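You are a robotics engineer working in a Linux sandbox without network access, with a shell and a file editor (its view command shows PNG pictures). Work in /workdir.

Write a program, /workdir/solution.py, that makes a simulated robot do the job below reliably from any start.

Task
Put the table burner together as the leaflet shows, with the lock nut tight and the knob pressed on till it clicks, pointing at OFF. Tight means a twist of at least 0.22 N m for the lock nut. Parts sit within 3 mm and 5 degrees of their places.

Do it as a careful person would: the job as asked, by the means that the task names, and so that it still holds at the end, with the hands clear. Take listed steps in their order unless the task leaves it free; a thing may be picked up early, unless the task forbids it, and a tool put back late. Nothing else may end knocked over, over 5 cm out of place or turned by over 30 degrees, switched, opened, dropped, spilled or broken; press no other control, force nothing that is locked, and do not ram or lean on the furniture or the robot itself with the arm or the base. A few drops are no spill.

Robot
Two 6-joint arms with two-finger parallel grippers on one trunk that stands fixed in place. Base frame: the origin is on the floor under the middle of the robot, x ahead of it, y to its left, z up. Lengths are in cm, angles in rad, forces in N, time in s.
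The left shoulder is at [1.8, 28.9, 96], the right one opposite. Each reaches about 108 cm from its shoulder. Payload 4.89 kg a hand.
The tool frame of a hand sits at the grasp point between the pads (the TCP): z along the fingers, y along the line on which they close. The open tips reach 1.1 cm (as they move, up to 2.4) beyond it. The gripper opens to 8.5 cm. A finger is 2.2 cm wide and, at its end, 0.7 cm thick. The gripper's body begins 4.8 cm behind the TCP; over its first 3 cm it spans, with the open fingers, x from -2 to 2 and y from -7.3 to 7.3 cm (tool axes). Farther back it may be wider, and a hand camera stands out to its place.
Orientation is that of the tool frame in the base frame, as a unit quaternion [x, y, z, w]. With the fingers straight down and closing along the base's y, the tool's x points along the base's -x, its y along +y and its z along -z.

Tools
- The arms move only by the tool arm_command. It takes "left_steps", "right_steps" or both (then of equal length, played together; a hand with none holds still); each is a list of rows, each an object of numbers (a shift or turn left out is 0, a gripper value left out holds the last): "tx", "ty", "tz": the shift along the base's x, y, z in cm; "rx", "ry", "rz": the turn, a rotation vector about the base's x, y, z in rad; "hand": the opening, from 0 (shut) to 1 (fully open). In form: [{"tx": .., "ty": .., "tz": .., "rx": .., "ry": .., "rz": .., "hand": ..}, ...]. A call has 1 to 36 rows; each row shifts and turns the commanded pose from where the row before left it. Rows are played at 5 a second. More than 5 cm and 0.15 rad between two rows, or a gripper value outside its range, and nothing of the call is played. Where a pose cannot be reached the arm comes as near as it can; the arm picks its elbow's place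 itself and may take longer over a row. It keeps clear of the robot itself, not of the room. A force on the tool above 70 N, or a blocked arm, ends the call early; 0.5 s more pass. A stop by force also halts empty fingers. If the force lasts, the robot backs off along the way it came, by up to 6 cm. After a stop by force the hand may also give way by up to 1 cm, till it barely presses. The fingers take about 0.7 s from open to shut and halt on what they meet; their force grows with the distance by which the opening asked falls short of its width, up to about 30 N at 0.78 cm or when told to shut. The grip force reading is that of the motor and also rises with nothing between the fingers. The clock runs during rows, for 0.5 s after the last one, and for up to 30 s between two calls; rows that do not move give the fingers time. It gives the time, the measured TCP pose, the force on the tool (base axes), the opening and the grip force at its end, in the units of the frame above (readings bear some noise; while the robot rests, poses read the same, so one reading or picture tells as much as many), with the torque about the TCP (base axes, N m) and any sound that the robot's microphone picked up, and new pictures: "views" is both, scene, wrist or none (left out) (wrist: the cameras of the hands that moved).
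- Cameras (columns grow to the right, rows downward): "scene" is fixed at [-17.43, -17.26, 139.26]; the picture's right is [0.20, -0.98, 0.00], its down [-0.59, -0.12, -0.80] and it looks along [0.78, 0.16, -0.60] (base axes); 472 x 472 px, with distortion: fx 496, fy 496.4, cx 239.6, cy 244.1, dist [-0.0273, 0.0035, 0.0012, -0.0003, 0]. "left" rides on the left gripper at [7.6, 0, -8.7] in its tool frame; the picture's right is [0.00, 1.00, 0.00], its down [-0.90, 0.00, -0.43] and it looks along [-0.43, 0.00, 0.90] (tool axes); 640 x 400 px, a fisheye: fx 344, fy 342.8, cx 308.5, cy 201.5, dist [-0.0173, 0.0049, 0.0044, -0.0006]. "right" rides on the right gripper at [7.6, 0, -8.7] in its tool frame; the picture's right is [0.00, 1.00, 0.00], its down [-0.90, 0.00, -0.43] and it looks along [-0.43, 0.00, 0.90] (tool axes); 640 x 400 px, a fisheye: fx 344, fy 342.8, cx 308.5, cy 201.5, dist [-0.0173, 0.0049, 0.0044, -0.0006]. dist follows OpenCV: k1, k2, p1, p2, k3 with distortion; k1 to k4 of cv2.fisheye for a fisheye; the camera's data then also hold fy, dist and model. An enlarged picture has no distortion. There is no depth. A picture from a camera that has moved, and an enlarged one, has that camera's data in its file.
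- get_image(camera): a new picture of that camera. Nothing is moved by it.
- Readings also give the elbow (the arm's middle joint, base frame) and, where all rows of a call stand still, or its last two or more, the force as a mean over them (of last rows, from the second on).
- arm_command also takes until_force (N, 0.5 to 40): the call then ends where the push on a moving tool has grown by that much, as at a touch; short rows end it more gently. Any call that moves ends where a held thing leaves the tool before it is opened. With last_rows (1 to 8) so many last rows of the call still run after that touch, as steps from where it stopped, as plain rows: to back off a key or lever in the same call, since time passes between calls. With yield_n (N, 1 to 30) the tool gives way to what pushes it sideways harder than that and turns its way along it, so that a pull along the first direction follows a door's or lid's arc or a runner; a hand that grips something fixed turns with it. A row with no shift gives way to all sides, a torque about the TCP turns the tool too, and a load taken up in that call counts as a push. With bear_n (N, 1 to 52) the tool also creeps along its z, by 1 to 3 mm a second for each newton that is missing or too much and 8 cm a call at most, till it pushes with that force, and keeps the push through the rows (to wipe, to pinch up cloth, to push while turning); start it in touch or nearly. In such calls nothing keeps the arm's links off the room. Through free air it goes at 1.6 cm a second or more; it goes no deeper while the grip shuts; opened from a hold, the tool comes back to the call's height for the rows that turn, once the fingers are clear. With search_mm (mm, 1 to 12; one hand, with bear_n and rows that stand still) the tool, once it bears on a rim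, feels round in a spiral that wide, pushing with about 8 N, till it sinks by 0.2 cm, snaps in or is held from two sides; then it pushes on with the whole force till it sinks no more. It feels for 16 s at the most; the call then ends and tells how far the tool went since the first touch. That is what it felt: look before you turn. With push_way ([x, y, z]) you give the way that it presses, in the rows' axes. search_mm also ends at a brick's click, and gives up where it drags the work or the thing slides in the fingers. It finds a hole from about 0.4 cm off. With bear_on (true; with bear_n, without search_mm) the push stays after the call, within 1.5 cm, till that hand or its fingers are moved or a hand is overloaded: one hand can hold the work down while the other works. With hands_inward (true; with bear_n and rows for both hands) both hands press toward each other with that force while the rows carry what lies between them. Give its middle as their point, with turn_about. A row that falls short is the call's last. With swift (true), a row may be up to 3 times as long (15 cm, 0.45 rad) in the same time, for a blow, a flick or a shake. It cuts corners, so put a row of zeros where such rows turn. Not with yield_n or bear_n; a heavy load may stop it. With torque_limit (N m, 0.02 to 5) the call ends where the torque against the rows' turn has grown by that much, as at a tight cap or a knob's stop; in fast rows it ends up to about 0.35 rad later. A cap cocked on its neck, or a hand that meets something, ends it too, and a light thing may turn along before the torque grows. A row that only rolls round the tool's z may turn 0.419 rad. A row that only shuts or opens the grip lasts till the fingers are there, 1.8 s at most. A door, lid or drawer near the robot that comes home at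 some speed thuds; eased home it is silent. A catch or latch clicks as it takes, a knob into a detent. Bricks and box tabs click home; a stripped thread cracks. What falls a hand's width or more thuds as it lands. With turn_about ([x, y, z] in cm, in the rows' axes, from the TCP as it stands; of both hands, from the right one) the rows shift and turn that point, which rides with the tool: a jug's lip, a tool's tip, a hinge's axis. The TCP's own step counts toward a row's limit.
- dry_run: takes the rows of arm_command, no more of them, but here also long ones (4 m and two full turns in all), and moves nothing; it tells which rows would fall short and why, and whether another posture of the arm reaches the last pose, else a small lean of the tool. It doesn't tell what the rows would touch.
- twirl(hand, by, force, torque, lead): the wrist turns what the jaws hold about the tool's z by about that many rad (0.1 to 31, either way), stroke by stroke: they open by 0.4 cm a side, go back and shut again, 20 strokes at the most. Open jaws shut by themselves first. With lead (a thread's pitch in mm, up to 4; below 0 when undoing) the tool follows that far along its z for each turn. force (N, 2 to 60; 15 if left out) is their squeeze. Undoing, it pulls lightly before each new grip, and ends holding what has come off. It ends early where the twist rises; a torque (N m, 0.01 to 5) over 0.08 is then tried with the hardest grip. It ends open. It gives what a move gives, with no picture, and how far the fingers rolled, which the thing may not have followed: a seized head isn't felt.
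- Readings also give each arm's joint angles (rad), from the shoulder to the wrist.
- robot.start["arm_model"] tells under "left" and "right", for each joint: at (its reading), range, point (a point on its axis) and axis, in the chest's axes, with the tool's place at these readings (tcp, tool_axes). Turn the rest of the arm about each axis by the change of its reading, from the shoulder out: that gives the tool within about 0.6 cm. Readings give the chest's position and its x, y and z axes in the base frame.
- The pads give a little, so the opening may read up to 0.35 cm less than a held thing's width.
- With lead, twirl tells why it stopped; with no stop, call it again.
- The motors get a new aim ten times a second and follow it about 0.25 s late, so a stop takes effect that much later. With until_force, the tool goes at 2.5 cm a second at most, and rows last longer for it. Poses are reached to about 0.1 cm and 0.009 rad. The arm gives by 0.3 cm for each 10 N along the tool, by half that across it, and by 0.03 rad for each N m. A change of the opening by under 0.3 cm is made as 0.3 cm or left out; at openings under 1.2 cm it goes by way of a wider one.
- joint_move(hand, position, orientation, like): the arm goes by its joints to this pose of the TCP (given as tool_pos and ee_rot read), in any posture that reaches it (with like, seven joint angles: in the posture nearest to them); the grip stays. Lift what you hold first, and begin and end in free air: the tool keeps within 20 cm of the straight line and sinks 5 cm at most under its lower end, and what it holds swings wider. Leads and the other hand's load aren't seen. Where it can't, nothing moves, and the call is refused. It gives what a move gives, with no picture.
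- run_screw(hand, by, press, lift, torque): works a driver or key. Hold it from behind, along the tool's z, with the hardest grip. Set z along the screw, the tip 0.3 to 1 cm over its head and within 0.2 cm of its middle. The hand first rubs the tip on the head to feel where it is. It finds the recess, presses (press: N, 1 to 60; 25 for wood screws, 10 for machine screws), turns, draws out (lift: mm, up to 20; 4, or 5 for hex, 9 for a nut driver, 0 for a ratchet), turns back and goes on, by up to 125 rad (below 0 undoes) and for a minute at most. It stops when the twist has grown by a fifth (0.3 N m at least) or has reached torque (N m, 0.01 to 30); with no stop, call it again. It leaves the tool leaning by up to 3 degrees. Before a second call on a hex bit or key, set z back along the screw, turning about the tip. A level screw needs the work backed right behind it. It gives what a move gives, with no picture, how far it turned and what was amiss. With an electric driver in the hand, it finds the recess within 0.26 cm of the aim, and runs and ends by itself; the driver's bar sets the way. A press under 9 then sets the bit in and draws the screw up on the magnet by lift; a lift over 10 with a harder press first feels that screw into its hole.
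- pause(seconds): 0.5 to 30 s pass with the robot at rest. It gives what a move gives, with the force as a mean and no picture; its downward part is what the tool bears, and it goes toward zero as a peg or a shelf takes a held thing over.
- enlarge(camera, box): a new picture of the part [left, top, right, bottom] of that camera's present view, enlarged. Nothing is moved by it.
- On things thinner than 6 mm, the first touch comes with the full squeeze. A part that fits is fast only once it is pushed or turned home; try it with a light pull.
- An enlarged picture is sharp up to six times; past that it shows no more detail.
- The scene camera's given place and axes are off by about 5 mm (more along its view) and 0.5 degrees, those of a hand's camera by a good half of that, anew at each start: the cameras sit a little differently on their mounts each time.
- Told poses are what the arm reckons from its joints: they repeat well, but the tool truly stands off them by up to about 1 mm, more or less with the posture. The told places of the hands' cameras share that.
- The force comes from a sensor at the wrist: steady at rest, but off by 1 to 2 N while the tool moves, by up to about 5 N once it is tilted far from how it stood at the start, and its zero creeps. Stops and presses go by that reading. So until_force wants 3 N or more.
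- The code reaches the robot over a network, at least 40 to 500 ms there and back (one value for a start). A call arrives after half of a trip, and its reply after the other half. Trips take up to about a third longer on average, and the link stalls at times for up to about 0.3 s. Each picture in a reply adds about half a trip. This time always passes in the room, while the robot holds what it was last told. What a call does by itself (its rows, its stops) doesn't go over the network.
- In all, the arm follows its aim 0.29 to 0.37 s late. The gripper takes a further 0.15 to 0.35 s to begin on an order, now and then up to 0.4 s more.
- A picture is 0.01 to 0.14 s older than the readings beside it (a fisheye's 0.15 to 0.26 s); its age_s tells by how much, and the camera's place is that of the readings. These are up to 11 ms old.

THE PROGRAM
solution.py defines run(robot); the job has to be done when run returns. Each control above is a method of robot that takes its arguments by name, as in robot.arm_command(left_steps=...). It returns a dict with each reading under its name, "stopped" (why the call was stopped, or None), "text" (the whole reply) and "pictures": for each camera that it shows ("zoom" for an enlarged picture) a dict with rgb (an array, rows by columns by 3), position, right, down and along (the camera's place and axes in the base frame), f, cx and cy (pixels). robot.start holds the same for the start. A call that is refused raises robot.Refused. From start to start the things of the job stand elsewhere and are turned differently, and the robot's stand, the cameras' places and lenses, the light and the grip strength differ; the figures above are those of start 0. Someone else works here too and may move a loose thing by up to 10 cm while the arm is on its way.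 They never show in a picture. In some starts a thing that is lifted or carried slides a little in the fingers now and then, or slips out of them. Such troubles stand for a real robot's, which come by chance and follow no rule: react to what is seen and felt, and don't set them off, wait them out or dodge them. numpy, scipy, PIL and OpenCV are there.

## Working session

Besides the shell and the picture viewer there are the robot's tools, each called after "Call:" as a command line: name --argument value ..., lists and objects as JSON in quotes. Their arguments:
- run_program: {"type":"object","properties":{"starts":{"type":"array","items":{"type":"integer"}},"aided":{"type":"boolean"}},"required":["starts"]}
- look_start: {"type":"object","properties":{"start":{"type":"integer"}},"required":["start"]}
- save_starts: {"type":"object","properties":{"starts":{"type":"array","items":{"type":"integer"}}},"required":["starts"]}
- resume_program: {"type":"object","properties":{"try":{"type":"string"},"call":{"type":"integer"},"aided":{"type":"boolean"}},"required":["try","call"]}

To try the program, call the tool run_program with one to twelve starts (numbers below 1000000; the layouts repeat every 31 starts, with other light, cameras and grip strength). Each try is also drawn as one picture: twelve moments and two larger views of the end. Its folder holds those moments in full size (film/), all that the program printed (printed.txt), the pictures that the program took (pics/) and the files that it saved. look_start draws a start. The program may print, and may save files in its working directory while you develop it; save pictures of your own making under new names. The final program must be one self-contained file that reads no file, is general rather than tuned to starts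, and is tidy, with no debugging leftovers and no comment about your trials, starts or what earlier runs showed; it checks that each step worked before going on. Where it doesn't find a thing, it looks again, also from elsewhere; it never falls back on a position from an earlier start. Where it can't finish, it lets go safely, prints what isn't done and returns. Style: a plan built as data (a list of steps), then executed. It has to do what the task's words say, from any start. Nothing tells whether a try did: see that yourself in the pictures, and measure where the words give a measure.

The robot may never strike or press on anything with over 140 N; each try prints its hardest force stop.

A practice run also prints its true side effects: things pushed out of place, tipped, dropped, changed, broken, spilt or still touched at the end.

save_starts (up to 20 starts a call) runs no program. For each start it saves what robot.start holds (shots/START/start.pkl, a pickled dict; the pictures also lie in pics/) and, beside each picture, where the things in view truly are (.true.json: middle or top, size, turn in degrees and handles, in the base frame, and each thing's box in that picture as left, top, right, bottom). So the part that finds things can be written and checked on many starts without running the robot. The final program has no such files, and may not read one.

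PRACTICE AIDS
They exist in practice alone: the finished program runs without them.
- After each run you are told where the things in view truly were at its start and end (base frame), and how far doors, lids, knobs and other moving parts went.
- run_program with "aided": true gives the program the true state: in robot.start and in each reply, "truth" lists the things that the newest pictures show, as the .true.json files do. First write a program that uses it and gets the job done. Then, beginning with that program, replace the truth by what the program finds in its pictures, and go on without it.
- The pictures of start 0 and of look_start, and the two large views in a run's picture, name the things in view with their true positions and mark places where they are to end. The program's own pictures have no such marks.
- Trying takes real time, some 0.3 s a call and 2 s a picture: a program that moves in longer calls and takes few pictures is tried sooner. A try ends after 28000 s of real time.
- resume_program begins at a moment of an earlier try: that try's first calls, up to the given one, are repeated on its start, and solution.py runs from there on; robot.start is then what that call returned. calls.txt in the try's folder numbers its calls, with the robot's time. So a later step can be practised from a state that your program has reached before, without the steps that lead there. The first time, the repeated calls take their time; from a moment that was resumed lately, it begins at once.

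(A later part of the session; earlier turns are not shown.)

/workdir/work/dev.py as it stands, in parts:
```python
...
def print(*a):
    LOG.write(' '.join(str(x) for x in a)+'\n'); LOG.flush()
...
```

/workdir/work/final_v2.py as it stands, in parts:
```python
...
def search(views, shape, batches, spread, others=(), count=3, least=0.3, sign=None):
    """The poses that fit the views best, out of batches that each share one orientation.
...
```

```bash
cd /workdir && ls runs/016_start30 shots/30 shots/30/pics; cat runs/016_start30/printed.txt | cut -c1-200 | head -40; cat shots/30/pics/000_scene.true.json | head -c 3500; echo; cat work/debug.py
```

```text
runs/016_start30:
calls.txt
dbg
film
film.png
log.txt
pics
printed.txt
solution.py

shots/30:
pics
start.pkl

shots/30/pics:
000_left.json
000_left.png
000_left.true.json
000_right.json
000_right.png
000_right.true.json
000_scene.json
000_scene.png
000_scene.true.json
The drip dish: a move was stopped in row 5 (right hand): the held thing left the tool; the commanded pose is now the measured one
Stopped, as the large flame crown is not to be seen. Not done: large flame crown, enamel ring, gas knob, pan support, pan support, pan support, pan support.
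{"time_s": 0.0, "things": [{"name": "burner body", "centre": [58.4, -3.0, 78.8], "size": [23.0, 29.5, 9.6], "yaw": 1.0, "tilt": 0, "foot_top_z": [74.0, 83.6], "box": [170, 191, 259, 258]}, {"name": "pan support", "centre": [90.4, -10.0, 78.1], "size": [6.8, 1.2, 7.4], "yaw": 179.0, "tilt": 3, "foot_top_z": [74.3, 82.0], "box": [218, 153, 222, 172]}, {"name": "pan support", "centre": [90.5, -5.7, 78.1], "size": [6.8, 1.2, 7.4], "yaw": 176.0, "tilt": 3, "foot_top_z": [74.2, 82.0]}, {"name": "pan support", "centre": [90.7, -1.4, 78.1], "size": [6.8, 1.2, 7.4], "yaw": 179.0, "tilt": 6, "foot_top_z": [74.1, 82.1]}, {"name": "pan support", "centre": [90.8, 3.2, 78.1], "size": [6.8, 1.2, 7.4], "yaw": 178.0, "tilt": 5, "foot_top_z": [74.1, 82.1]}, {"name": "drip dish", "centre": [31.0, 1.6, 74.7], "size": [16.6, 16.6, 1.4], "yaw": 2.0, "tilt": 0, "foot_top_z": [74.0, 75.4], "box": [181, 274, 236, 326]}, {"name": "burner base", "centre": [30.1, -15.6, 75.0], "size": [10.8, 10.8, 2.0], "yaw": 7.0, "tilt": 0, "foot_top_z": [74.0, 76.0], "box": [247, 274, 283, 309]}, {"name": "small flame crown", "centre": [66.4, -22.0, 75.0], "size": [3.8, 3.8, 2.0], "yaw": -14.0, "tilt": 0, "foot_top_z": [74.0, 76.0], "box": [253, 198, 264, 209]}, {"name": "small enamel disc", "centre": [83.2, -21.2, 74.7], "size": [4.2, 4.2, 1.5], "yaw": 3.0, "tilt": 0, "foot_top_z": [74.0, 75.5], "box": [243, 172, 253, 180]}, {"name": "enamel ring", "centre": [77.8, -10.8, 74.7], "size": [11.4, 11.4, 1.5], "yaw": 0.0, "tilt": 0, "foot_top_z": [74.0, 75.5], "box": [219, 178, 240, 193]}, {"name": "lock nut", "centre": [40.8, -13.6, 74.6], "size": [3.2, 3.2, 1.2], "yaw": -17.0, "tilt": 0, "foot_top_z": [74.0, 75.2], "box": [247, 259, 256, 268]}, {"name": "gas knob", "centre": [40.6, -19.0, 75.1], "size": [3.4, 3.2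, 2.3], "yaw": 8.0, "tilt": 0, "foot_top_z": [74.0, 76.3], "box": [262, 255, 272, 267]}, {"name": "leaflet", "centre": [82.0, 9.2, 91.6], "size": [42.0, 19.3, 26.5], "yaw": -119.0, "tilt": 16, "foot_top_z": [74.0, 109.2], "box": [114, 106, 233, 206]}]}


# ======================= development layer =======================
import pickle as _pk, time as _time, traceback as _tb, os as _os
np.set_printoptions(precision=2, suppress=True, linewidth=200)
_LOG = open("log.txt", "a"); _S = dict(n=0, t=0.0, pic=0, truth={}, recs=[])
_os.makedirs("dbg", exist_ok=True)
def note(*a):
    _LOG.write("[%d %.0fs] " % (_S["n"], _S["t"]) + " ".join(("%.2f" % x) if isinstance(x, float) else str(x) for x in a) + "\n"); _LOG.flush()
def _brief(text):
    return " | ".join(l for l in text.split("\n") if not l.startswith(("left", "right_", "right joints", "chest", "time_s")))[:600]
def _name(shape):
    return next((k for k, v in SHAPES.items() if v is shape), "?")
class _Robot:
    def __init__(s, r): s.r = r; s.start = r.start; s.Refused = r.Refused
    def __getattr__(s, name):
        f = getattr(s.r, name)
        def call(**k):
            _S["n"] += 1
            r = f(**k); _S["t"] = r.get("time_s", _S["t"]) or _S["t"]
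            for t in r.get("truth") or []: _S["truth"][t["name"] + (str(round(t["centre"][1])) if t["name"] == "pan support" else "")] = t
            _S["last_truth"] = r.get("truth")
            if name in ("get_image", "enlarge"): return r
            rows = k.get("right_steps", []); o = {a: b for a, b in k.items() if "steps" not in a}
            hand = [round(x["hand"] * 8.53, 2) for x in rows if "hand" in x]
            note("   ", name, len(rows), o or "", hand or "", r.get("right_tool_pos"), "F", r.get("right_ft_force"), "M", r.get("right_wrist_torque"), "w", r.get("right_width"), r.get("right_gripper_force"), _brief(r["text"]))
            return r
        return call
def _pack(t): return (_name(t.shape), t.pose, t.match)
def _draw(view, things, others, label):
    im = (255 * (view.image[..., ::-1] / 255) ** .7).astype(np.uint8).copy()
    for t, c in things:
        for u in view.project(apply(t.pose, visible_edges(view, t, others)[:, :3])):
            cv2.circle(im, tuple(map(int, np.round(u))), 1, c, -1)
    cv2.imwrite("dbg/%03d_%s.jpg" % (_S["n"], label.replace(" ", "_")), im, [cv2.IMWRITE_JPEG_QUALITY, 88])
_vinit = View.__init__
def _vi(self, picture, mount, hand):
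    _vinit(self, picture, mount, hand); self.n = _S["n"]
    _pk.dump(dict(picture={k: v for k, v in picture.items() if k != "rgb"}, png=cv2.imencode(".jpg", picture["rgb"], [cv2.IMWRITE_JPEG_QUALITY, 97])[1], mount=mount, width=hand.shape.half * 2, tool=hand.pose, truth=_S.get("last_truth")), open("dbg/view%03d.pkl" % self.n, "wb"))
View.__init__ = _vi
_track = track
def track(views, thing, spread, others=(), frame=None):
    if len(views) > 1: return _track(views, thing, spread, others, frame)
    view = views[0]; t0 = _time.process_time(); r = _track(views, thing, spread, others, frame); n = _name(thing.shape)
    tr = [t for t in (_S.get("last_truth") or []) if t["name"].endswith(n)]
    tr = min(tr, key=lambda t: np.linalg.norm(t["centre"] - r.middle())) if tr else None
    note("track", n, "at", place(r.pose), "lean %.1f head %.1f" % (lean(r.pose), heading(r.pose)), "change", untwist(inverse(thing.pose) @ r.pose), "match", r.match, "colour", colour_share(view, r, others), "%.1fs" % (_time.process_time() - t0),
         ("TRUE", tr["centre"], tr["foot_top_z"], tr["yaw"], tr["tilt"]) if tr else "")
    _draw(view, [(r, (0, 255, 0))], others, n)
    _S["recs"].append((view.n, _pack(thing), np.array(spread), [_pack(o) for o in others], _pack(r), frame)); _pk.dump(_S["recs"], open("dbg/tracks.pkl", "wb"))
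    return r
_search = search
def search(view, shape, *a, **k):
    t0 = _time.process_time(); r = _search(view, shape, *a, **k); note("search", _name(shape), [(t.middle().round(1).tolist(), round(lean(t.pose)), round(float(t.match), 2)) for t in r[:5]], "%.1fs" % (_time.process_time() - t0)); return r
_cal = calibrate
def calibrate(views, body):
    b, m = _cal(views, body); note("calibrate", untwist(b.pose), b.match, untwist(m)); return b, m
_tinit = Trouble.__init__
def _ti(self, *a):
    _tinit(self, *a); note("TROUBLE", *a)
Trouble.__init__ = _ti
_carry = Job.carry_out
def _co(self, step):
    i = PLAN.index(step); note("==== STEP", i, step.part)
    _pk.dump(dict(i=i, call=_S["n"], body=_pack(self.body), mount=self.arm.mount, eye=self.arm.eye, lens=self.arm.lens.__dict__, loose=[_pack(v) for v in self.loose], places=self.places), open("dbg/state%02d.pkl" % i, "wb"))
    try:
        return _carry(self, step)
    except Failure as f:
        note("FAILED", f, [(k, v["centre"], v["tilt"]) for k, v in _S["truth"].items() if k.startswith(step.part)][-3:])
        if not (_DROP and i >= 7): raise
        self.back_off(); self.hold = None; self.done.append(step)
Job.carry_out = _co
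_RESUME = None
_DROP = None
_insert, _move = Job.insert, Arm.move
def _ins(self, step):
    i = PLAN.index(step); rnd = _S.setdefault("rnd", np.random.default_rng(int(abs(self.body.pose[0, 3]) * 1e4)))
    if _DROP and i in _DROP["steps"] and _S.setdefault("drops", []).count(i) < _DROP.get("times", 1):
        _S["drops"].append(i)
        if rnd.random() < (_DROP["p"] if i < 8 else _DROP.get("ps", _DROP["p"])): _S["drop"] = rnd.uniform(*_DROP.get("span", (0.1, 1.0)))
    return _insert(self, step)
def _mv(self, *path, stride=4.5, width=None):
    if "drop" not in _S: return _move(self, *path, stride=stride, width=width)
    rows = rows_along(self.pose, path, stride) + still(4); share = _S.pop("drop")
    run = np.cumsum([np.hypot(r.get("tx", 0), r.get("ty", 0)) for r in rows]); k = int(np.searchsorted(run, share * run[-1]))
    rows = rows[:k + 3]; rows[max(0, k - 1)]["hand"] = float((self.width + 0.6) / OPEN)
    self.play(rows); self.grip(0.0); note("DROP at share", share, place(self.pose), "w", self.width)
    raise Trouble("dropped for a test")
Job.insert, Arm.move = _ins, _mv
_pick, _lift = Job.pick, Job.lift
def _pk2(self, step, thing):
    _S["step"] = PLAN.index(step); return _pick(self, step, thing)
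def _lt(self):
    i = _S["step"]; rnd = _S.setdefault("rnd", np.random.default_rng(int(abs(self.body.pose[0, 3]) * 1e4)))
    if _DROP and i in _DROP.get("lift", ()) and _S.setdefault("lifts", []).count(i) < 1:
        _S["lifts"].append(i)
        if rnd.random() < (_DROP["pl"] if i >= 8 else _DROP.get("pr", 0)):
            _S.setdefault("drops", []).append(i)
            arm = self.arm; rows = rows_along(arm.pose, [shift(z=3.0) @ arm.pose], 0.6) + still(3); k = int(rnd.integers(2, 7))
            rows[k]["hand"] = float((arm.width + 0.5) / OPEN)
            arm.play(rows); arm.grip(0.0); note("DROP in lift", k, place(arm.pose), "w", arm.width)
            raise Trouble("dropped for a test")
    return _lift(self)
Job.pick, Job.lift = _pk2, _lt
_lfc = Bench.look_for_changes
def _lf(self, step, point):
    _pk.dump(dict(n=_S["n"], earlier=self.earlier.n, part=step.part, things=[_pack(t) for t in self.things()], table=self.table), open("dbg/lost%03d.pkl" % _S["n"], "wb"))
    return _lfc(self, step, point)
Bench.look_for_changes = _lf
_loc = Job.locate
def _lc(self, step):
    t = _loc(self, step); tr = [x for x in (_S.get("last_truth") or []) if x["name"] == step.part]
    tr = min(tr, key=lambda x: np.linalg.norm(x["centre"] - t.middle())) if tr else None
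    if _S.get("drops") and _S["drops"][-1] == PLAN.index(step): note("FOUND", t.middle(), "lean %.0f" % lean(t.pose), t.match, ("TRUE", tr["centre"], tr["tilt"]) if tr else "")
    return t
Job.locate = _lc
def _resume(robot):
    import base64; st = _pk.loads(base64.b64decode(_RESUME)); un = lambda p: Thing(SHAPES[p[0]], p[1], p[2])
    def ainit(self, robot):
        self.robot, self.reading, self.mount, self.eye = robot, robot.arm_command(right_steps=still(1)), st["mount"], st["eye"]
        self.clicked = False; self.lens = Lens.__new__(Lens); self.lens.__dict__.update(st["lens"])
    Arm.__init__ = ainit; _S["n"] = st["call"]
    def prep(self):
        self.body = un(st["body"]); self.loose = [un(v) for v in st["loose"]]; self.places = st["places"]; self.done = list(PLAN[:st["i"]])
    Job.prepare = prep
_run = run
def run(robot):
    if _RESUME: _resume(robot)
    try:
        _run(_Robot(robot)); note("END")
    except Exception:
        note(_tb.format_exc()); print(_tb.format_exc()[-600:])
_MID = None
_carry2 = Job.carry_out
def _co2(self, step):
    global _MID
    if not _MID: return _carry2(self, step)
    import base64; d, point = _pk.loads(base64.b64decode(_MID)); _MID = None
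    p = dict(d["picture"]); p["rgb"] = cv2.imdecode(d["png"], 1); view = View(p, d["mount"], Thing(Gripper(d["width"]), d["tool"]))
    first = self.known(step.shape)[0]; self.loose = [t for t in self.loose if t is not first]; _S.setdefault("drops", []).append(PLAN.index(step))
    def ov(step):
        del self.overview; self.doubtful, self.last_seen = True, np.array(point); return view
    self.overview = ov
    return _carry2(self, step)
Job.carry_out = _co2
_ONLY = None
_carry3 = Job.carry_out
def _co3(self, step):
    if _ONLY is None or PLAN.index(step) in _ONLY: return _carry3(self, step)
Job.carry_out = _co3
```

View /workdir/runs/016_start30/film.png

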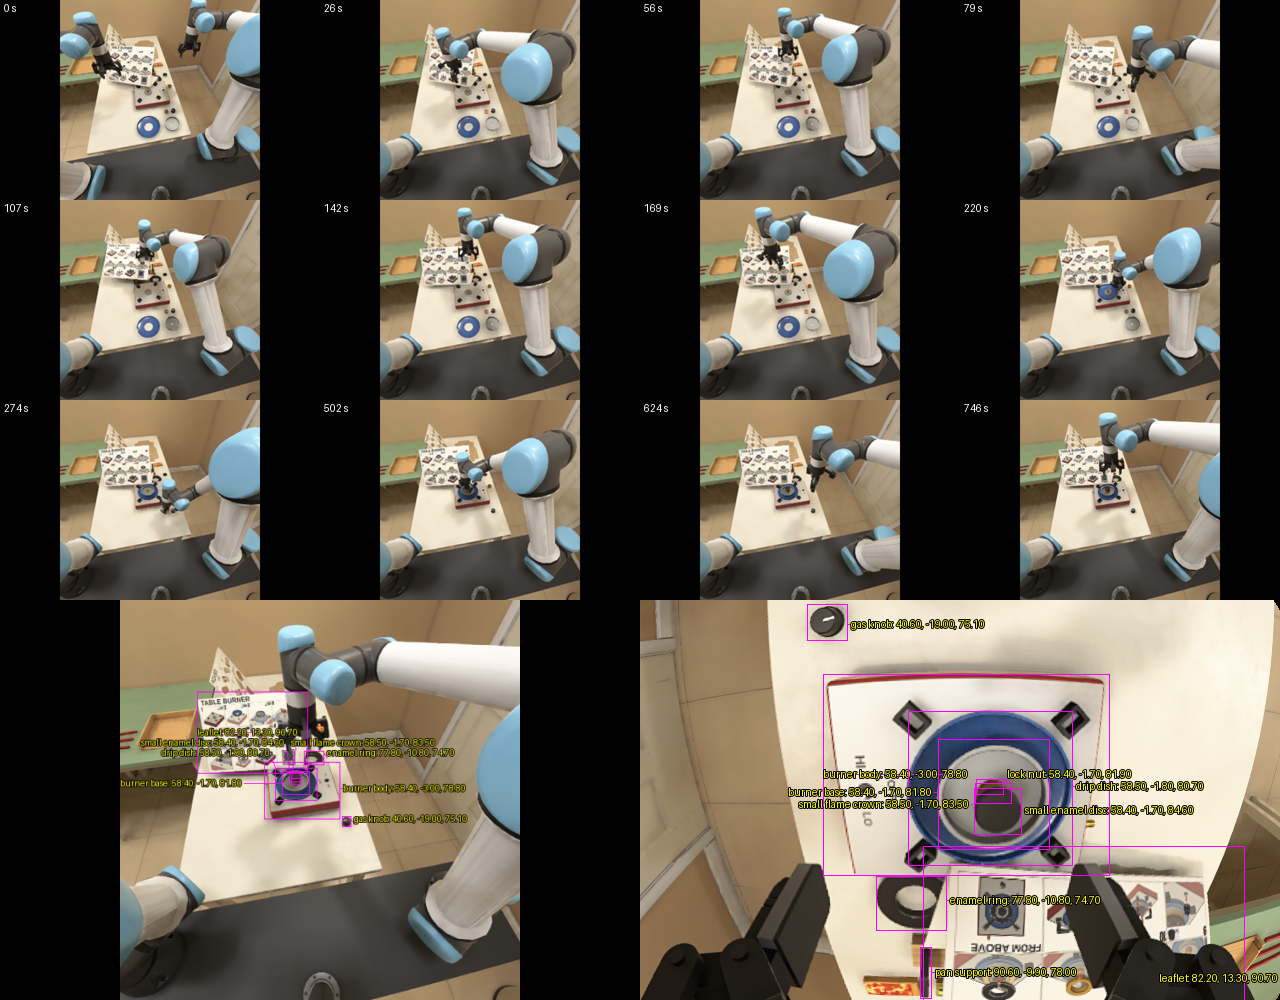

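```bash
cd /workdir && cat > solution.py <<'E'
def run(robot):
    print(robot.start["text"][:900])
    for i in range(8):
        r = robot.get_image(camera="scene" if i % 2 else "right")
        print(r.get("time_s"), [(t["centre"], t["tilt"], t["yaw"]) for t in r.get("truth") or [] if "small flame" in t["name"]])
E
```

```text
(no output)
```

Call:
resume_program --try "032_start1048" --call 116 --aided true

```text
start 1048: the program ran to its end; ended at 397 s after 8 calls; force stops 0; side effects: gr crown small on the floor; picture: runs/033_start1048/film.png
truly, at the start (base frame, cm): burner body middle [55.9, -4.4, 78.8], turned 0.0 degrees; pan support middle [89.6, -13.2, 78.1], turned 165.0 degrees; pan support middle [90.7, -8.9, 78.1], turned 165.0 degrees; pan support middle [91.8, -4.7, 78.1], turned 165.0 degrees; pan support middle [93.0, -0.4, 78.1], turned 165.0 degrees; drip dish middle [31.8, 5.4, 74.7], turned -12.0 degrees; burner base middle [30.8, -17.7, 75.0], turned -9.0 degrees; small flame crown middle [74.8, -20.0, 75.0], turned -14.0 degrees; small enamel disc middle [86.8, -19.9, 74.7], turned 13.0 degrees; large flame crown middle [76.9, 5.1, 75.0], turned 9.0 degrees; enamel ring middle [75.5, -9.6, 74.7], turned -7.0 degrees; lock nut middle [39.8, -8.1, 74.6], turned -9.0 degrees; gas knob middle [40.2, -19.8, 75.1], turned 0.0 degrees; leaflet middle [57.5, 27.6, 87.3], turned -3.0 degrees; drying block middle [90.0, -6.5, 75.2], turned -15.0 degrees
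truly, at the end (base frame, cm): burner body middle [55.8, -4.4, 78.8], turned 0.0 degrees; pan support middle [89.6, -13.2, 78.1], turned 165.0 degrees; pan support middle [90.7, -8.9, 78.1], turned 165.0 degrees; pan support middle [91.8, -4.7, 78.1], turned 165.0 degrees; pan support middle [93.0, -0.4, 78.1], turned 165.0 degrees; drip dish middle [55.8, -3.2, 80.7], turned -10.0 degrees; burner base middle [55.8, -3.1, 81.8], turned -10.0 degrees; small flame crown middle [1.1, -96.9, 2.3], turned 63.0 degrees; small enamel disc middle [86.8, -19.9, 74.7], turned 13.0 degrees; large flame crown middle [76.9, 5.1, 75.0], turned 9.0 degrees; enamel ring middle [75.6, -9.6, 74.7], turned -8.0 degrees; lock nut middle [55.8, -3.1, 81.9], turned -32.0 degrees; gas knob middle [40.2, -19.8, 75.1], turned 0.0 degrees; drying block middle [90.0, -6.5, 75.2], turned -15.0 degrees; leaflet middle [57.5, 27.6, 87.3], turned -3.0 degrees; spinach pizza slice middle [101.0, -3.5, 74.8], turned -3.0 degrees
time_s: 394.9
left_tool_pos: [34.95, 50.0, 124.96]
left_ee_rot: [0.0, 1.0, -0.001, 0.0]
left_ft_force: [-0.2, -0.7, 0.2]
left_wrist_torque: [0.11, -0.05, 0.0]
left_width: 8.52
left_gripper_force: 0.1
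left_joint angles: [-0.733, -0.469, 0.0, 1.641, 1.169, 1.571, -0.733]
left_elbow: [-7.78, 28.61, 133.89]
right_tool_pos: [62.32, -8.78, 86.9]
right_ee_rot: [0.001, 1.0, 0.0, 0.001]
right_ft_force: [0.0, 0.0, 0.1]
right_wrist_torque: [0.0, 0.01, 0.03]
right_width: 0.0
right_gripper_force: 33.1
right_joint angles: [0.326, 0.525, 0.0, 1.632, 2.159, 1.573, 0.328]
right_elbow: [25.99, -34.49, 132.8]
right joints allow a turn about the tool's z of: [2.618, -3.316]
chest position: [-0.02, -0.01, 96.01]
chest axes: [[1.0, 0.0, 0.0], [0.0, 1.0, 0.0], [0.0, 0.0, 1.0]]
stopped in row 10 (right hand): the held thing left the tool; the commanded pose is now the measured one
None [([65.5, -25.8, 75.9], 90, 56.0)]
None [([64.1, -30.0, 71.3], 115, -49.0)]
None [([63.7, -34.6, 33.7], 97, 104.0)]
None [([55.6, -40.0, 14.2], 125, 162.0)]
None [([41.8, -47.0, 2.5], 137, -139.0)]
None [([28.8, -61.8, 5.3], 118, -15.0)]
None [([15.8, -73.9, 3.8], 69, 123.0)]
None [([5.9, -88.0, 2.3], 124, -88.0)]
```

```bash
cd /workdir && cp work/final_v2.py solution.py && python3 - <<'E'
import glob,re
rows=[]
for f in sorted(glob.glob('runs/*/log.txt')):
    L=open(f).read().split('\n'); step=None; cur=None
    for l in L:
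        m=re.search(r'==== STEP (\d+) (.*)',l)
        if m: step=(int(m.group(1)),m.group(2)); cur=None
        if 'DROP at share' in l or ('held thing left' in l and 'arm_command' in l and 'TROUBLE' not in l):
            m=re.search(r'\[ *(-?[\d.]+),? +(-?[\d.]+),? +(-?[\d.]+) *\]',l[8:])
            cur=dict(run=f.split('/')[1],step=step,kind='inj' if 'DROP' in l else 'nat',at=m.groups() if m else None,res=None); rows.append(cur)
        elif cur and cur['res'] is None:
            if 'FOUND' in l: cur['res']='found '+l.split('FOUND')[1][:34]
            if 'FAILED' in l: cur['res']='FAILED '+l.split('FAILED')[1][-70:]
for r in sorted(rows,key=lambda r:(r['step'] or (0,''))[0]):
    print(r['run'],r['step'],r['kind'],r['at'],r['res'])
E
```

```text
009_start22 None nat ('41.56', '-14.01', '91.99') None
009_start3 None nat ('32.4', '-18.86', '91.95') None
015_start12 (0, 'drip dish') nat ('57.13', '-14.91', '87.51') None
016_start30 (0, 'drip dish') nat ('66.08', '-4.25', '88.33') None
019_start1 (0, 'drip dish') inj ('54.39', '-11.69', '90.23') found  [39.51 -2.22 77.66] lean 22 0.64 
019_start20 (0, 'drip dish') inj ('45.27', '-8.04', '88.65') found  [36.98  1.19 74.64] lean 0 0.97 (
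019_start5 (0, 'drip dish') inj ('57.79', '-13.06', '89.19') found  [51.27 -3.9  82.17] lean 168 0.87
020_start20 (0, 'drip dish') inj ('56.66', '-10.57', '90.01') found  [42.83 -0.43 79.04] lean 34 0.92 
020_start5 (0, 'drip dish') inj ('53.27', '-11.13', '90.1') found  [41.59  0.   78.65] lean 30 0.91 
020_start9 (0, 'drip dish') inj ('56.19', '-13.29', '89.2') found  [51.75 -4.35 83.43] lean 14 0.96 
021_start17 (0, 'drip dish') nat ('40.13', '-8.63', '88.42') found  [34.2  -0.16 74.6 ] lean 0 0.95 (
021_start2 (0, 'drip dish') inj ('54.57', '-13.4', '90.25') found  [47.37 -2.7  81.85] lean 10 0.97 
021_start22 (0, 'drip dish') inj ('43.45', '-8.49', '88.69') found  [37.26  0.75 74.68] lean 0 0.96 (
022_start10 (0, 'drip dish') inj ('47.1', '-8.78', '88.96') found  [38.7   0.41 77.83] lean 23 0.91 
022_start17 (0, 'drip dish') inj ('54.79', '-13.51', '90.13') found  [41.23 -3.58 78.36] lean 28 0.95 
022_start2 (0, 'drip dish') inj ('47.92', '-10.44', '88.9') found  [40.73 -0.35 78.46] lean 29 0.89 
022_start26 (0, 'drip dish') inj ('39.89', '-5.2', '88.25') found  [32.95  5.87 74.64] lean 0 0.97 (
022_start7 (0, 'drip dish') inj ('55.57', '-13.12', '89.23') found  [50.55 -3.83 83.31] lean 13 0.95 
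029_start1025 (0, 'drip dish') inj ('57.07', '-14.28', '89.26') found  [53.24 -4.91 83.6 ] lean 14 0.89 
029_start1026 (0, 'drip dish') nat ('31.72', '-4.25', '79.94') None
029_start1026 (0, 'drip dish') inj ('56.74', '-10.53', '89.23') found  [53.45 -1.79 83.58] lean 14 0.93 
029_start1028 (0, 'drip dish') inj ('50.84', '-10.23', '89.56') found  [42.24  0.3  78.86] lean 32 0.93 
029_start1029 (0, 'drip dish') inj ('46.32', '-8.68', '88.99') found  [36.44  1.45 77.53] lean 21 0.91 
029_start1030 (0, 'drip dish') inj ('51.13', '-11.69', '90.28') found  [40.72 -2.22 78.88] lean 32 0.96 
010_start0 (1, 'burner base') nat ('34.45', '-19.36', '88.29') None
015_start13 (1, 'burner base') nat ('29.55', '-10.56', '87.1') None
015_start14 (1, 'burner base') nat ('31.36', '-5.21', '80.23') None
019_start1 (1, 'burner base') inj ('37.55', '-9.26', '85.99') found  [ 33.71 -15.71  74.92] lean 0 0.8
019_start20 (1, 'burner base') inj ('44.23', '-4.03', '87.92') found  [88.18 29.32 79.96] lean 76 0.53 
020_start20 (1, 'burner base') inj ('52.79', '0.48', '88.86') found  [44.15 -5.34 79.15] lean 65 0.79 
020_start9 (1, 'burner base') inj ('56.12', '-0.02', '88.87') found  [50.06 -6.02 82.54] lean 8 0.87 (
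021_start10 (1, 'burner base') inj ('56.69', '2.03', '89.26') found  [49.03 -6.31 82.65] lean 4 0.85 (
021_start2 (1, 'burner base') inj ('36.9', '-7.32', '85.39') found  [ 32.78 -13.41  74.93] lean 0 0.8
022_start26 (1, 'burner base') inj ('49.15', '-2.43', '88.1') found  [ 37.02 -10.74  75.82] lean 9 0.8
022_start4 (1, 'burner base') inj ('51.97', '-3.59', '88.71') found  [41.47 -9.29 78.11] lean 42 0.86 
022_start7 (1, 'burner base') inj ('55.53', '0.11', '88.74') found  [49.34 -6.56 82.53] lean 8 0.85 (
028_start1018 (1, 'burner base') nat ('35.56', '-9.22', '84.1') None
029_start1025 (1, 'burner base') inj ('54.43', '-1.8', '89.41') found  [39.73 -6.32 74.94] lean 0 0.95 (
029_start1030 (1, 'burner base') inj ('55.47', '0.24', '88.75') found  [52.   -6.21 83.78] lean 16 0.90 
019_start9 (2, 'lock nut') inj ('54.33', '-6.31', '87.7') found  [ 44.32 -13.31  75.38] lean 114 0
020_start1 (2, 'lock nut') inj ('48.82', '-8.43', '86.74') found  [ 43.13 -13.18  74.49] lean 0 0.8
020_start5 (2, 'lock nut') inj ('51.22', '-7.89', '86.73') found  [ 44.78 -10.71  74.57] lean 0 0.8
020_start9 (2, 'lock nut') inj ('52.41', '-7.58', '87.92') found  [ 43.21 -12.68  75.75] lean 89 0.
020_start9 (2, 'lock nut') nat ('30.56', '0.77', '79.85') found  [30.81  1.65 75.69] lean 90 0.87 
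021_start7 (2, 'lock nut') inj ('55.39', '-4.91', '87.28') found  [51.21 -7.53 83.46] lean 1 0.82 (
022_start10 (2, 'lock nut') inj ('54.56', '-4.18', '87.9') found  [46.31 -8.36 80.67] lean 1 0.84 (
022_start26 (2, 'lock nut') inj ('49.13', '-6.14', '86.76') found  [41.46 -6.39 74.58] lean 0 0.86 (
028_start1014 (2, 'lock nut') nat ('46.5', '-10.79', '86.2') None
028_start1023 (2, 'lock nut') nat ('40.4', '-11.86', '79.63') None
029_start1026 (2, 'lock nut') inj ('48.94', '-6.56', '86.48') found  [42.7  -9.73 74.55] lean 0 0.87 (
015_start10 (3, 'small flame crown') nat ('73.08', '-17.8', '80.03') None
015_start13 (3, 'small flame crown') nat ('66.91', '-15.81', '86.2') None
019_start1 (3, 'small flame crown') inj ('56.44', '-4.16', '87.74') FAILED rown is not to be seen [('small flame crown', [59.2, -6.4, 83.0], 35)]
020_start1 (3, 'small flame crown') inj ('61.89', '-8.45', '86.97') found  [ 67.51 -13.    80.93] lean 0 0.9
020_start20 (3, 'small flame crown') inj ('59.3', '-6.4', '87.62') found  [ 62.83 -12.45  80.99] lean 0 0.9
021_start17 (3, 'small flame crown') inj ('65.51', '-14.1', '87.07') found  [ 77.78 -19.19  75.01] lean 180 0
021_start2 (3, 'small flame crown') inj ('56.6', '-6.2', '88.77') found  [59.47 -8.57 83.03] lean 43 0.90 
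022_start2 (3, 'small flame crown') inj ('56.69', '-6.13', '88.64') found  [ 61.55 -11.6   82.44] lean 7 0.8
022_start4 (3, 'small flame crown') inj ('60.01', '-10.09', '87.7') found  [ 65.91 -14.56  81.74] lean 51 0.
022_start4 (3, 'small flame crown') nat ('30.96', '1.56', '80.05') found  [31.12  1.39 74.93] lean 0 0.96 (
029_start1026 (3, 'small flame crown') inj ('61.4', '-12.93', '85.09') found  [ 65.39 -19.38  75.91] lean 90 0.
029_start1028 (3, 'small flame crown') inj ('65.51', '-13.1', '87.06') found  [ 77.94 -17.29  75.06] lean 180 0
029_start1029 (3, 'small flame crown') inj ('63.49', '-12.', '86.73') found  [ 68.9  -18.15  75.04] lean 1 0.9
029_start1030 (3, 'small flame crown') inj ('64.5', '-12.15', '86.97') found  [ 71.49 -17.74  75.02] lean 0 0.9
020_start1 (4, 'small enamel disc') inj ('72.67', '-14.31', '82.66') found  [ 79.18 -17.9   74.78] lean 0 0.8
020_start20 (4, 'small enamel disc') inj ('57.', '-2.49', '89.23') found  [62.46 -7.   82.56] lean 155 0.94
020_start5 (4, 'small enamel disc') inj ('57.71', '-5.01', '89.17') found  [64.19 -7.31 82.13] lean 139 0.93
020_start5 (4, 'small enamel disc') nat ('64.69', '-7.48', '86.87') found  [64.2  -7.3  82.11] lean 139 0.93
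020_start9 (4, 'small enamel disc') inj ('69.75', '-14.42', '85.28') found  [ 77.29 -17.22  75.52] lean 155 0
021_start10 (4, 'small enamel disc') inj ('56.81', '-3.07', '89.39') found  [62.47 -6.28 82.37] lean 123 0.75
021_start13 (4, 'small enamel disc') inj ('55.97', '-3.35', '88.29') found  [62.61 -5.56 82.44] lean 90 0.79 
022_start17 (4, 'small enamel disc') inj ('57.21', '-6.25', '88.5') found  [63.14 -9.94 82.26] lean 26 0.72 
022_start4 (4, 'small enamel disc') inj ('60.79', '-9.31', '88.01') found  [ 66.22 -11.46  80.72] lean 0 0.9
022_start7 (4, 'small enamel disc') inj ('61.85', '-8.31', '86.71') found  [ 69.23 -16.08  74.75] lean 179 0
022_start7 (4, 'small enamel disc') nat ('30.47', '-10.68', '80.61') found  [26.78 -9.5  74.76] lean 0 0.84 (
028_start1014 (4, 'small enamel disc') nat ('80.3', '-20.54', '79.82') None
028_start1018 (4, 'small enamel disc') nat ('69.9', '-11.2', '84.29') None
029_start1026 (4, 'small enamel disc') inj ('56.72', '-2.48', '88.43') found  [59.3  -3.89 83.52] lean 89 0.77 
029_start1026 (4, 'small enamel disc') nat ('43.06', '-9.93', '85.24') FAILED sc is not to be seen [('small enamel disc', [35.2, -11.0, 74.7], 180)]
029_start1029 (4, 'small enamel disc') inj ('72.98', '-16.24', '82.6') found  [ 79.37 -21.44  74.9 ] lean 0 0.8
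029_start1030 (4, 'small enamel disc') inj ('59.69', '-7.01', '87.77') found  [ 70.86 -10.58  75.8 ] lean 144 0
029_start1030 (4, 'small enamel disc') nat ('30.36', '-19.04', '79.88') found  [ 28.98 -13.67  74.85] lean 0 0.8
015_start9 (5, 'large flame crown') nat ('79.59', '-0.47', '80.64') None
016_start23 (5, 'large flame crown') nat ('78.27', '0.77', '90.94') None
020_start1 (5, 'large flame crown') inj ('69.', '-3.1', '88.46') found  [75.26  4.69 75.02] lean 0 0.85 (
021_start2 (5, 'large flame crown') inj ('66.98', '-5.74', '88.52') found  [75.32  0.67 74.97] lean 0 0.82 (
021_start22 (5, 'large flame crown') inj ('66.63', '-3.68', '89.22') found  [75.97  2.36 75.09] lean 0 0.84 (
022_start10 (5, 'large flame crown') inj ('63.16', '-5.06', '91.07') found  [69.86  2.44 78.93] lean 59 0.83 
022_start17 (5, 'large flame crown') inj ('59.36', '-9.71', '91.81') found  [79.6   0.06 76.03] lean 170 0.81
029_start1028 (5, 'large flame crown') inj ('64.43', '-6.74', '91.03') found  [81.08 -0.04 75.97] lean 171 0.83
029_start1030 (5, 'large flame crown') inj ('55.4', '-9.46', '92.18') found  [73.93 -2.52 76.27] lean 15 0.96 
031_start1035 (5, 'large flame crown') nat ('77.36', '0.66', '80.51') found  [77.33  5.1  74.99] lean 0 0.97 (
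015_start10 (6, 'enamel ring') nat ('62.93', '-0.07', '91.24') None
016_start12 (6, 'enamel ring') nat ('57.23', '-1.73', '92.89') None
016_start24 (6, 'enamel ring') nat ('69.43', '-4.16', '89.34') None
020_start1 (6, 'enamel ring') inj ('60.98', '-0.72', '90.89') found  [72.81 -6.2  77.06] lean 31 0.84 
020_start9 (6, 'enamel ring') inj ('56.21', '-0.8', '90.23') found  [73.71 -4.69 74.91] lean 0 0.85 (
021_start2 (6, 'enamel ring') inj ('56.74', '-1.87', '90.21') found  [74.01 -7.43 74.77] lean 0 0.84 (
022_start26 (6, 'enamel ring') inj ('55.74', '0.06', '90.2') found  [73.32 -4.19 74.78] lean 0 0.85 (
023_start17 (6, 'enamel ring') nat ('79.4', '-5.25', '80.25') None
028_start1021 (6, 'enamel ring') nat ('72.14', '-4.11', '86.52') None
029_start1029 (6, 'enamel ring') inj ('55.62', '1.07', '90.26') found  [73.01 -5.11 74.91] lean 0 0.86 (
029_start1030 (6, 'enamel ring') nat ('76.7', '-3.11', '80.18') None
031_start1035 (6, 'enamel ring') nat ('74.88', '-5.23', '84.96') None
020_start1 (7, 'gas knob') inj ('56.85', '-16.94', '85.62') found  [ 50.18 -18.66  81.14] lean 0 0.8
020_start9 (7, 'gas knob') inj ('57.19', '-17.9', '85.83') found  [ 51.64 -19.42  81.23] lean 0 0.9
022_start26 (7, 'gas knob') inj ('51.2', '-18.59', '85.29') found  [ 36.81 -25.51  75.1 ] lean 0 0.8
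022_start4 (7, 'gas knob') inj ('55.6', '-19.86', '86.69') found  [ 50.06 -19.48  81.07] lean 0 0.9
022_start7 (7, 'gas knob') inj ('55.53', '-17.79', '85.6') found  [ 51.98 -18.5   81.25] lean 0 0.8
029_start1029 (7, 'gas knob') inj ('55.46', '-16.07', '86.75') FAILED  the gas knob is not to be seen [('gas knob', [53.9, -95.6, 1.1], 0)]
020_start1 (8, 'pan support') inj ('51.25', '2.4', '93.94') found  [61.46  0.49 81.8 ] lean 87 0.78 
021_start13 (8, 'pan support') inj ('53.78', '3.96', '93.78') found  [65.32 13.87 74.52] lean 91 0.75 
021_start13 (8, 'pan support') nat ('34.66', '-0.75', '78.03') found  [32.14  0.35 74.47] lean 87 0.69 
021_start2 (8, 'pan support') inj ('56.71', '-0.14', '94.16') found  [78.26  1.74 74.55] lean 89 0.70 
021_start22 (8, 'pan support') inj ('68.37', '-0.17', '89.89') found  [79.67 -3.66 76.39] lean 54 0.71 
021_start7 (8, 'pan support') inj ('62.52', '4.02', '90.91') found  [75.3   1.46 76.28] lean 53 0.75 
022_start10 (8, 'pan support') inj ('49.29', '4.02', '90.36') found  [53.82  0.66 85.46] lean 23 0.72 
022_start2 (8, 'pan support') inj ('68.63', '-2.21', '89.78') found  [77.47 -4.05 76.21] lean 54 0.73 
022_start26 (8, 'pan support') inj ('77.42', '6.03', '86.57') found  [89.18  6.16 77.56] lean 37 0.79 
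022_start4 (8, 'pan support') inj ('61.67', '2.06', '90.85') found  [76.83  4.23 74.47] lean 92 0.78 
022_start7 (8, 'pan support') inj ('57.66', '3.42', '90.71') found  [67.51  9.8  76.46] lean 90 0.75 
024_start7 (8, 'pan support') nat ('75.32', '-8.27', '79.3') found  [76.37 -6.96 74.49] lean 92 0.71 
021_start2 (9, 'pan support') inj ('61.39', '-12.26', '93.11') found  [ 72.71 -13.32  74.53] lean 89 0.
021_start22 (9, 'pan support') inj ('56.85', '-10.57', '93.76') found  [78.45  1.27 74.71] lean 90 0.74 
021_start7 (9, 'pan support') inj ('52.67', '-10.65', '94.01') found  [72.52 -8.29 74.53] lean 92 0.72 
022_start10 (9, 'pan support') inj ('49.72', '-10.6', '90.83') found  [ 56.55 -11.54  81.55] lean 90 0.
022_start2 (9, 'pan support') inj ('71.09', '-11.37', '88.2') found  [82.63 -9.18 77.55] lean 39 0.67 
022_start4 (9, 'pan support') inj ('64.79', '-8.07', '93.33') found  [78.28 -3.64 74.44] lean 90 0.85 
022_start7 (9, 'pan support') inj ('48.11', '-12.27', '90.38') found  [52.29 -8.49 85.42] lean 21 0.72 
029_start1025 (9, 'pan support') inj ('72.37', '-11.26', '87.55') found  [84.19 -9.42 77.46] lean 36 0.72 
029_start1028 (9, 'pan support') inj ('62.24', '-10.2', '93.53') found  [ 80.05 -10.9   74.6 ] lean 91 0.
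029_start1029 (9, 'pan support') nat ('88.95', '-1.27', '84.92') None
029_start1029 (9, 'pan support') nat ('91.1', '-2.89', '81.96') FAILED 5', [89.1, -5.3, 78.1], 4), ('pan support-1', [89.6, -0.7, 75.9], 65)]
016_start12 (10, 'pan support') nat ('68.83', '0.33', '91.79') None
020_start9 (10, 'pan support') inj ('67.47', '1.78', '90.37') found  [71.65 -6.46 76.31] lean 54 0.73 
021_start13 (10, 'pan support') inj ('76.2', '-1.8', '87.5') found  [85.67 -4.25 76.75] lean 91 0.72 
021_start13 (10, 'pan support') nat ('81.81', '-3.29', '81.47') found  [85.62 -4.35 76.79] lean 91 0.74 
021_start22 (10, 'pan support') inj ('64.58', '3.37', '90.4') found  [72.19 -2.42 76.58] lean 89 0.81 
022_start10 (10, 'pan support') inj ('79.45', '-5.72', '86.86') found  [ 87.37 -10.47  77.55] lean 36 0.
022_start2 (10, 'pan support') inj ('80.29', '-8.93', '86.74') found  [ 87.36 -10.27  76.9 ] lean 91 0.
022_start26 (10, 'pan support') inj ('65.81', '2.7', '90.54') found  [71.58 -6.87 74.55] lean 90 0.73 
022_start4 (10, 'pan support') inj ('75.17', '-2.17', '87.93') found  [82.48 -7.37 76.41] lean 52 0.73 
022_start7 (10, 'pan support') inj ('79.8', '-0.36', '86.69') found  [86.88 -3.5  77.31] lean 47 0.75 
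029_start1027 (10, 'pan support') inj ('82.41', '-3.32', '86.11') FAILED ', [51.5, -1.0, 83.6], 3), ('pan support-12', [50.6, -12.3, 83.6], 3)]
029_start1028 (10, 'pan support') inj ('70.22', '0.09', '89.43') found  [74.52 -8.54 74.62] lean 89 0.80 
029_start1028 (10, 'pan support') nat ('79.94', '-9.17', '79.57') found  [76.74 -8.76 74.56] lean 91 0.73 
029_start1029 (10, 'pan support') inj ('79.59', '-2.22', '86.67') found  [87.6  -0.88 79.17] lean 3 0.79 (
016_start25 (11, 'pan support') nat ('67.72', '-10.89', '90.83') None
020_start9 (11, 'pan support') nat ('90.72', '-6.3', '84.9') None
020_start9 (11, 'pan support') inj ('78.96', '-8.8', '87.42') found  [86.95 -4.84 77.43] lean 38 0.72 
021_start22 (11, 'pan support') inj ('73.11', '-13.72', '88.5') found  [ 82.61 -11.62  74.5 ] lean 90 0.
022_start2 (11, 'pan support') inj ('75.96', '-16.02', '87.74') found  [ 80.86 -13.52  76.2 ] lean 53 0.
022_start26 (11, 'pan support') inj ('68.4', '-10.21', '89.32') found  [76.   -2.76 74.54] lean 92 0.77 
022_start7 (11, 'pan support') inj ('69.42', '-10.87', '88.99') found  [74.89 -2.71 74.51] lean 90 0.72 
029_start1025 (11, 'pan support') inj ('63.88', '-13.59', '90.75') found  [ 74.36 -10.85  74.35] lean 90 0.
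029_start1029 (11, 'pan support') inj ('65.5', '-10.61', '90.67') found  [87.72 -0.23 79.19] lean 4 0.65 (
029_start1030 (11, 'pan support') inj ('74.69', '-9.29', '87.87') found  [81.87 -3.38 74.55] lean 92 0.78 
```

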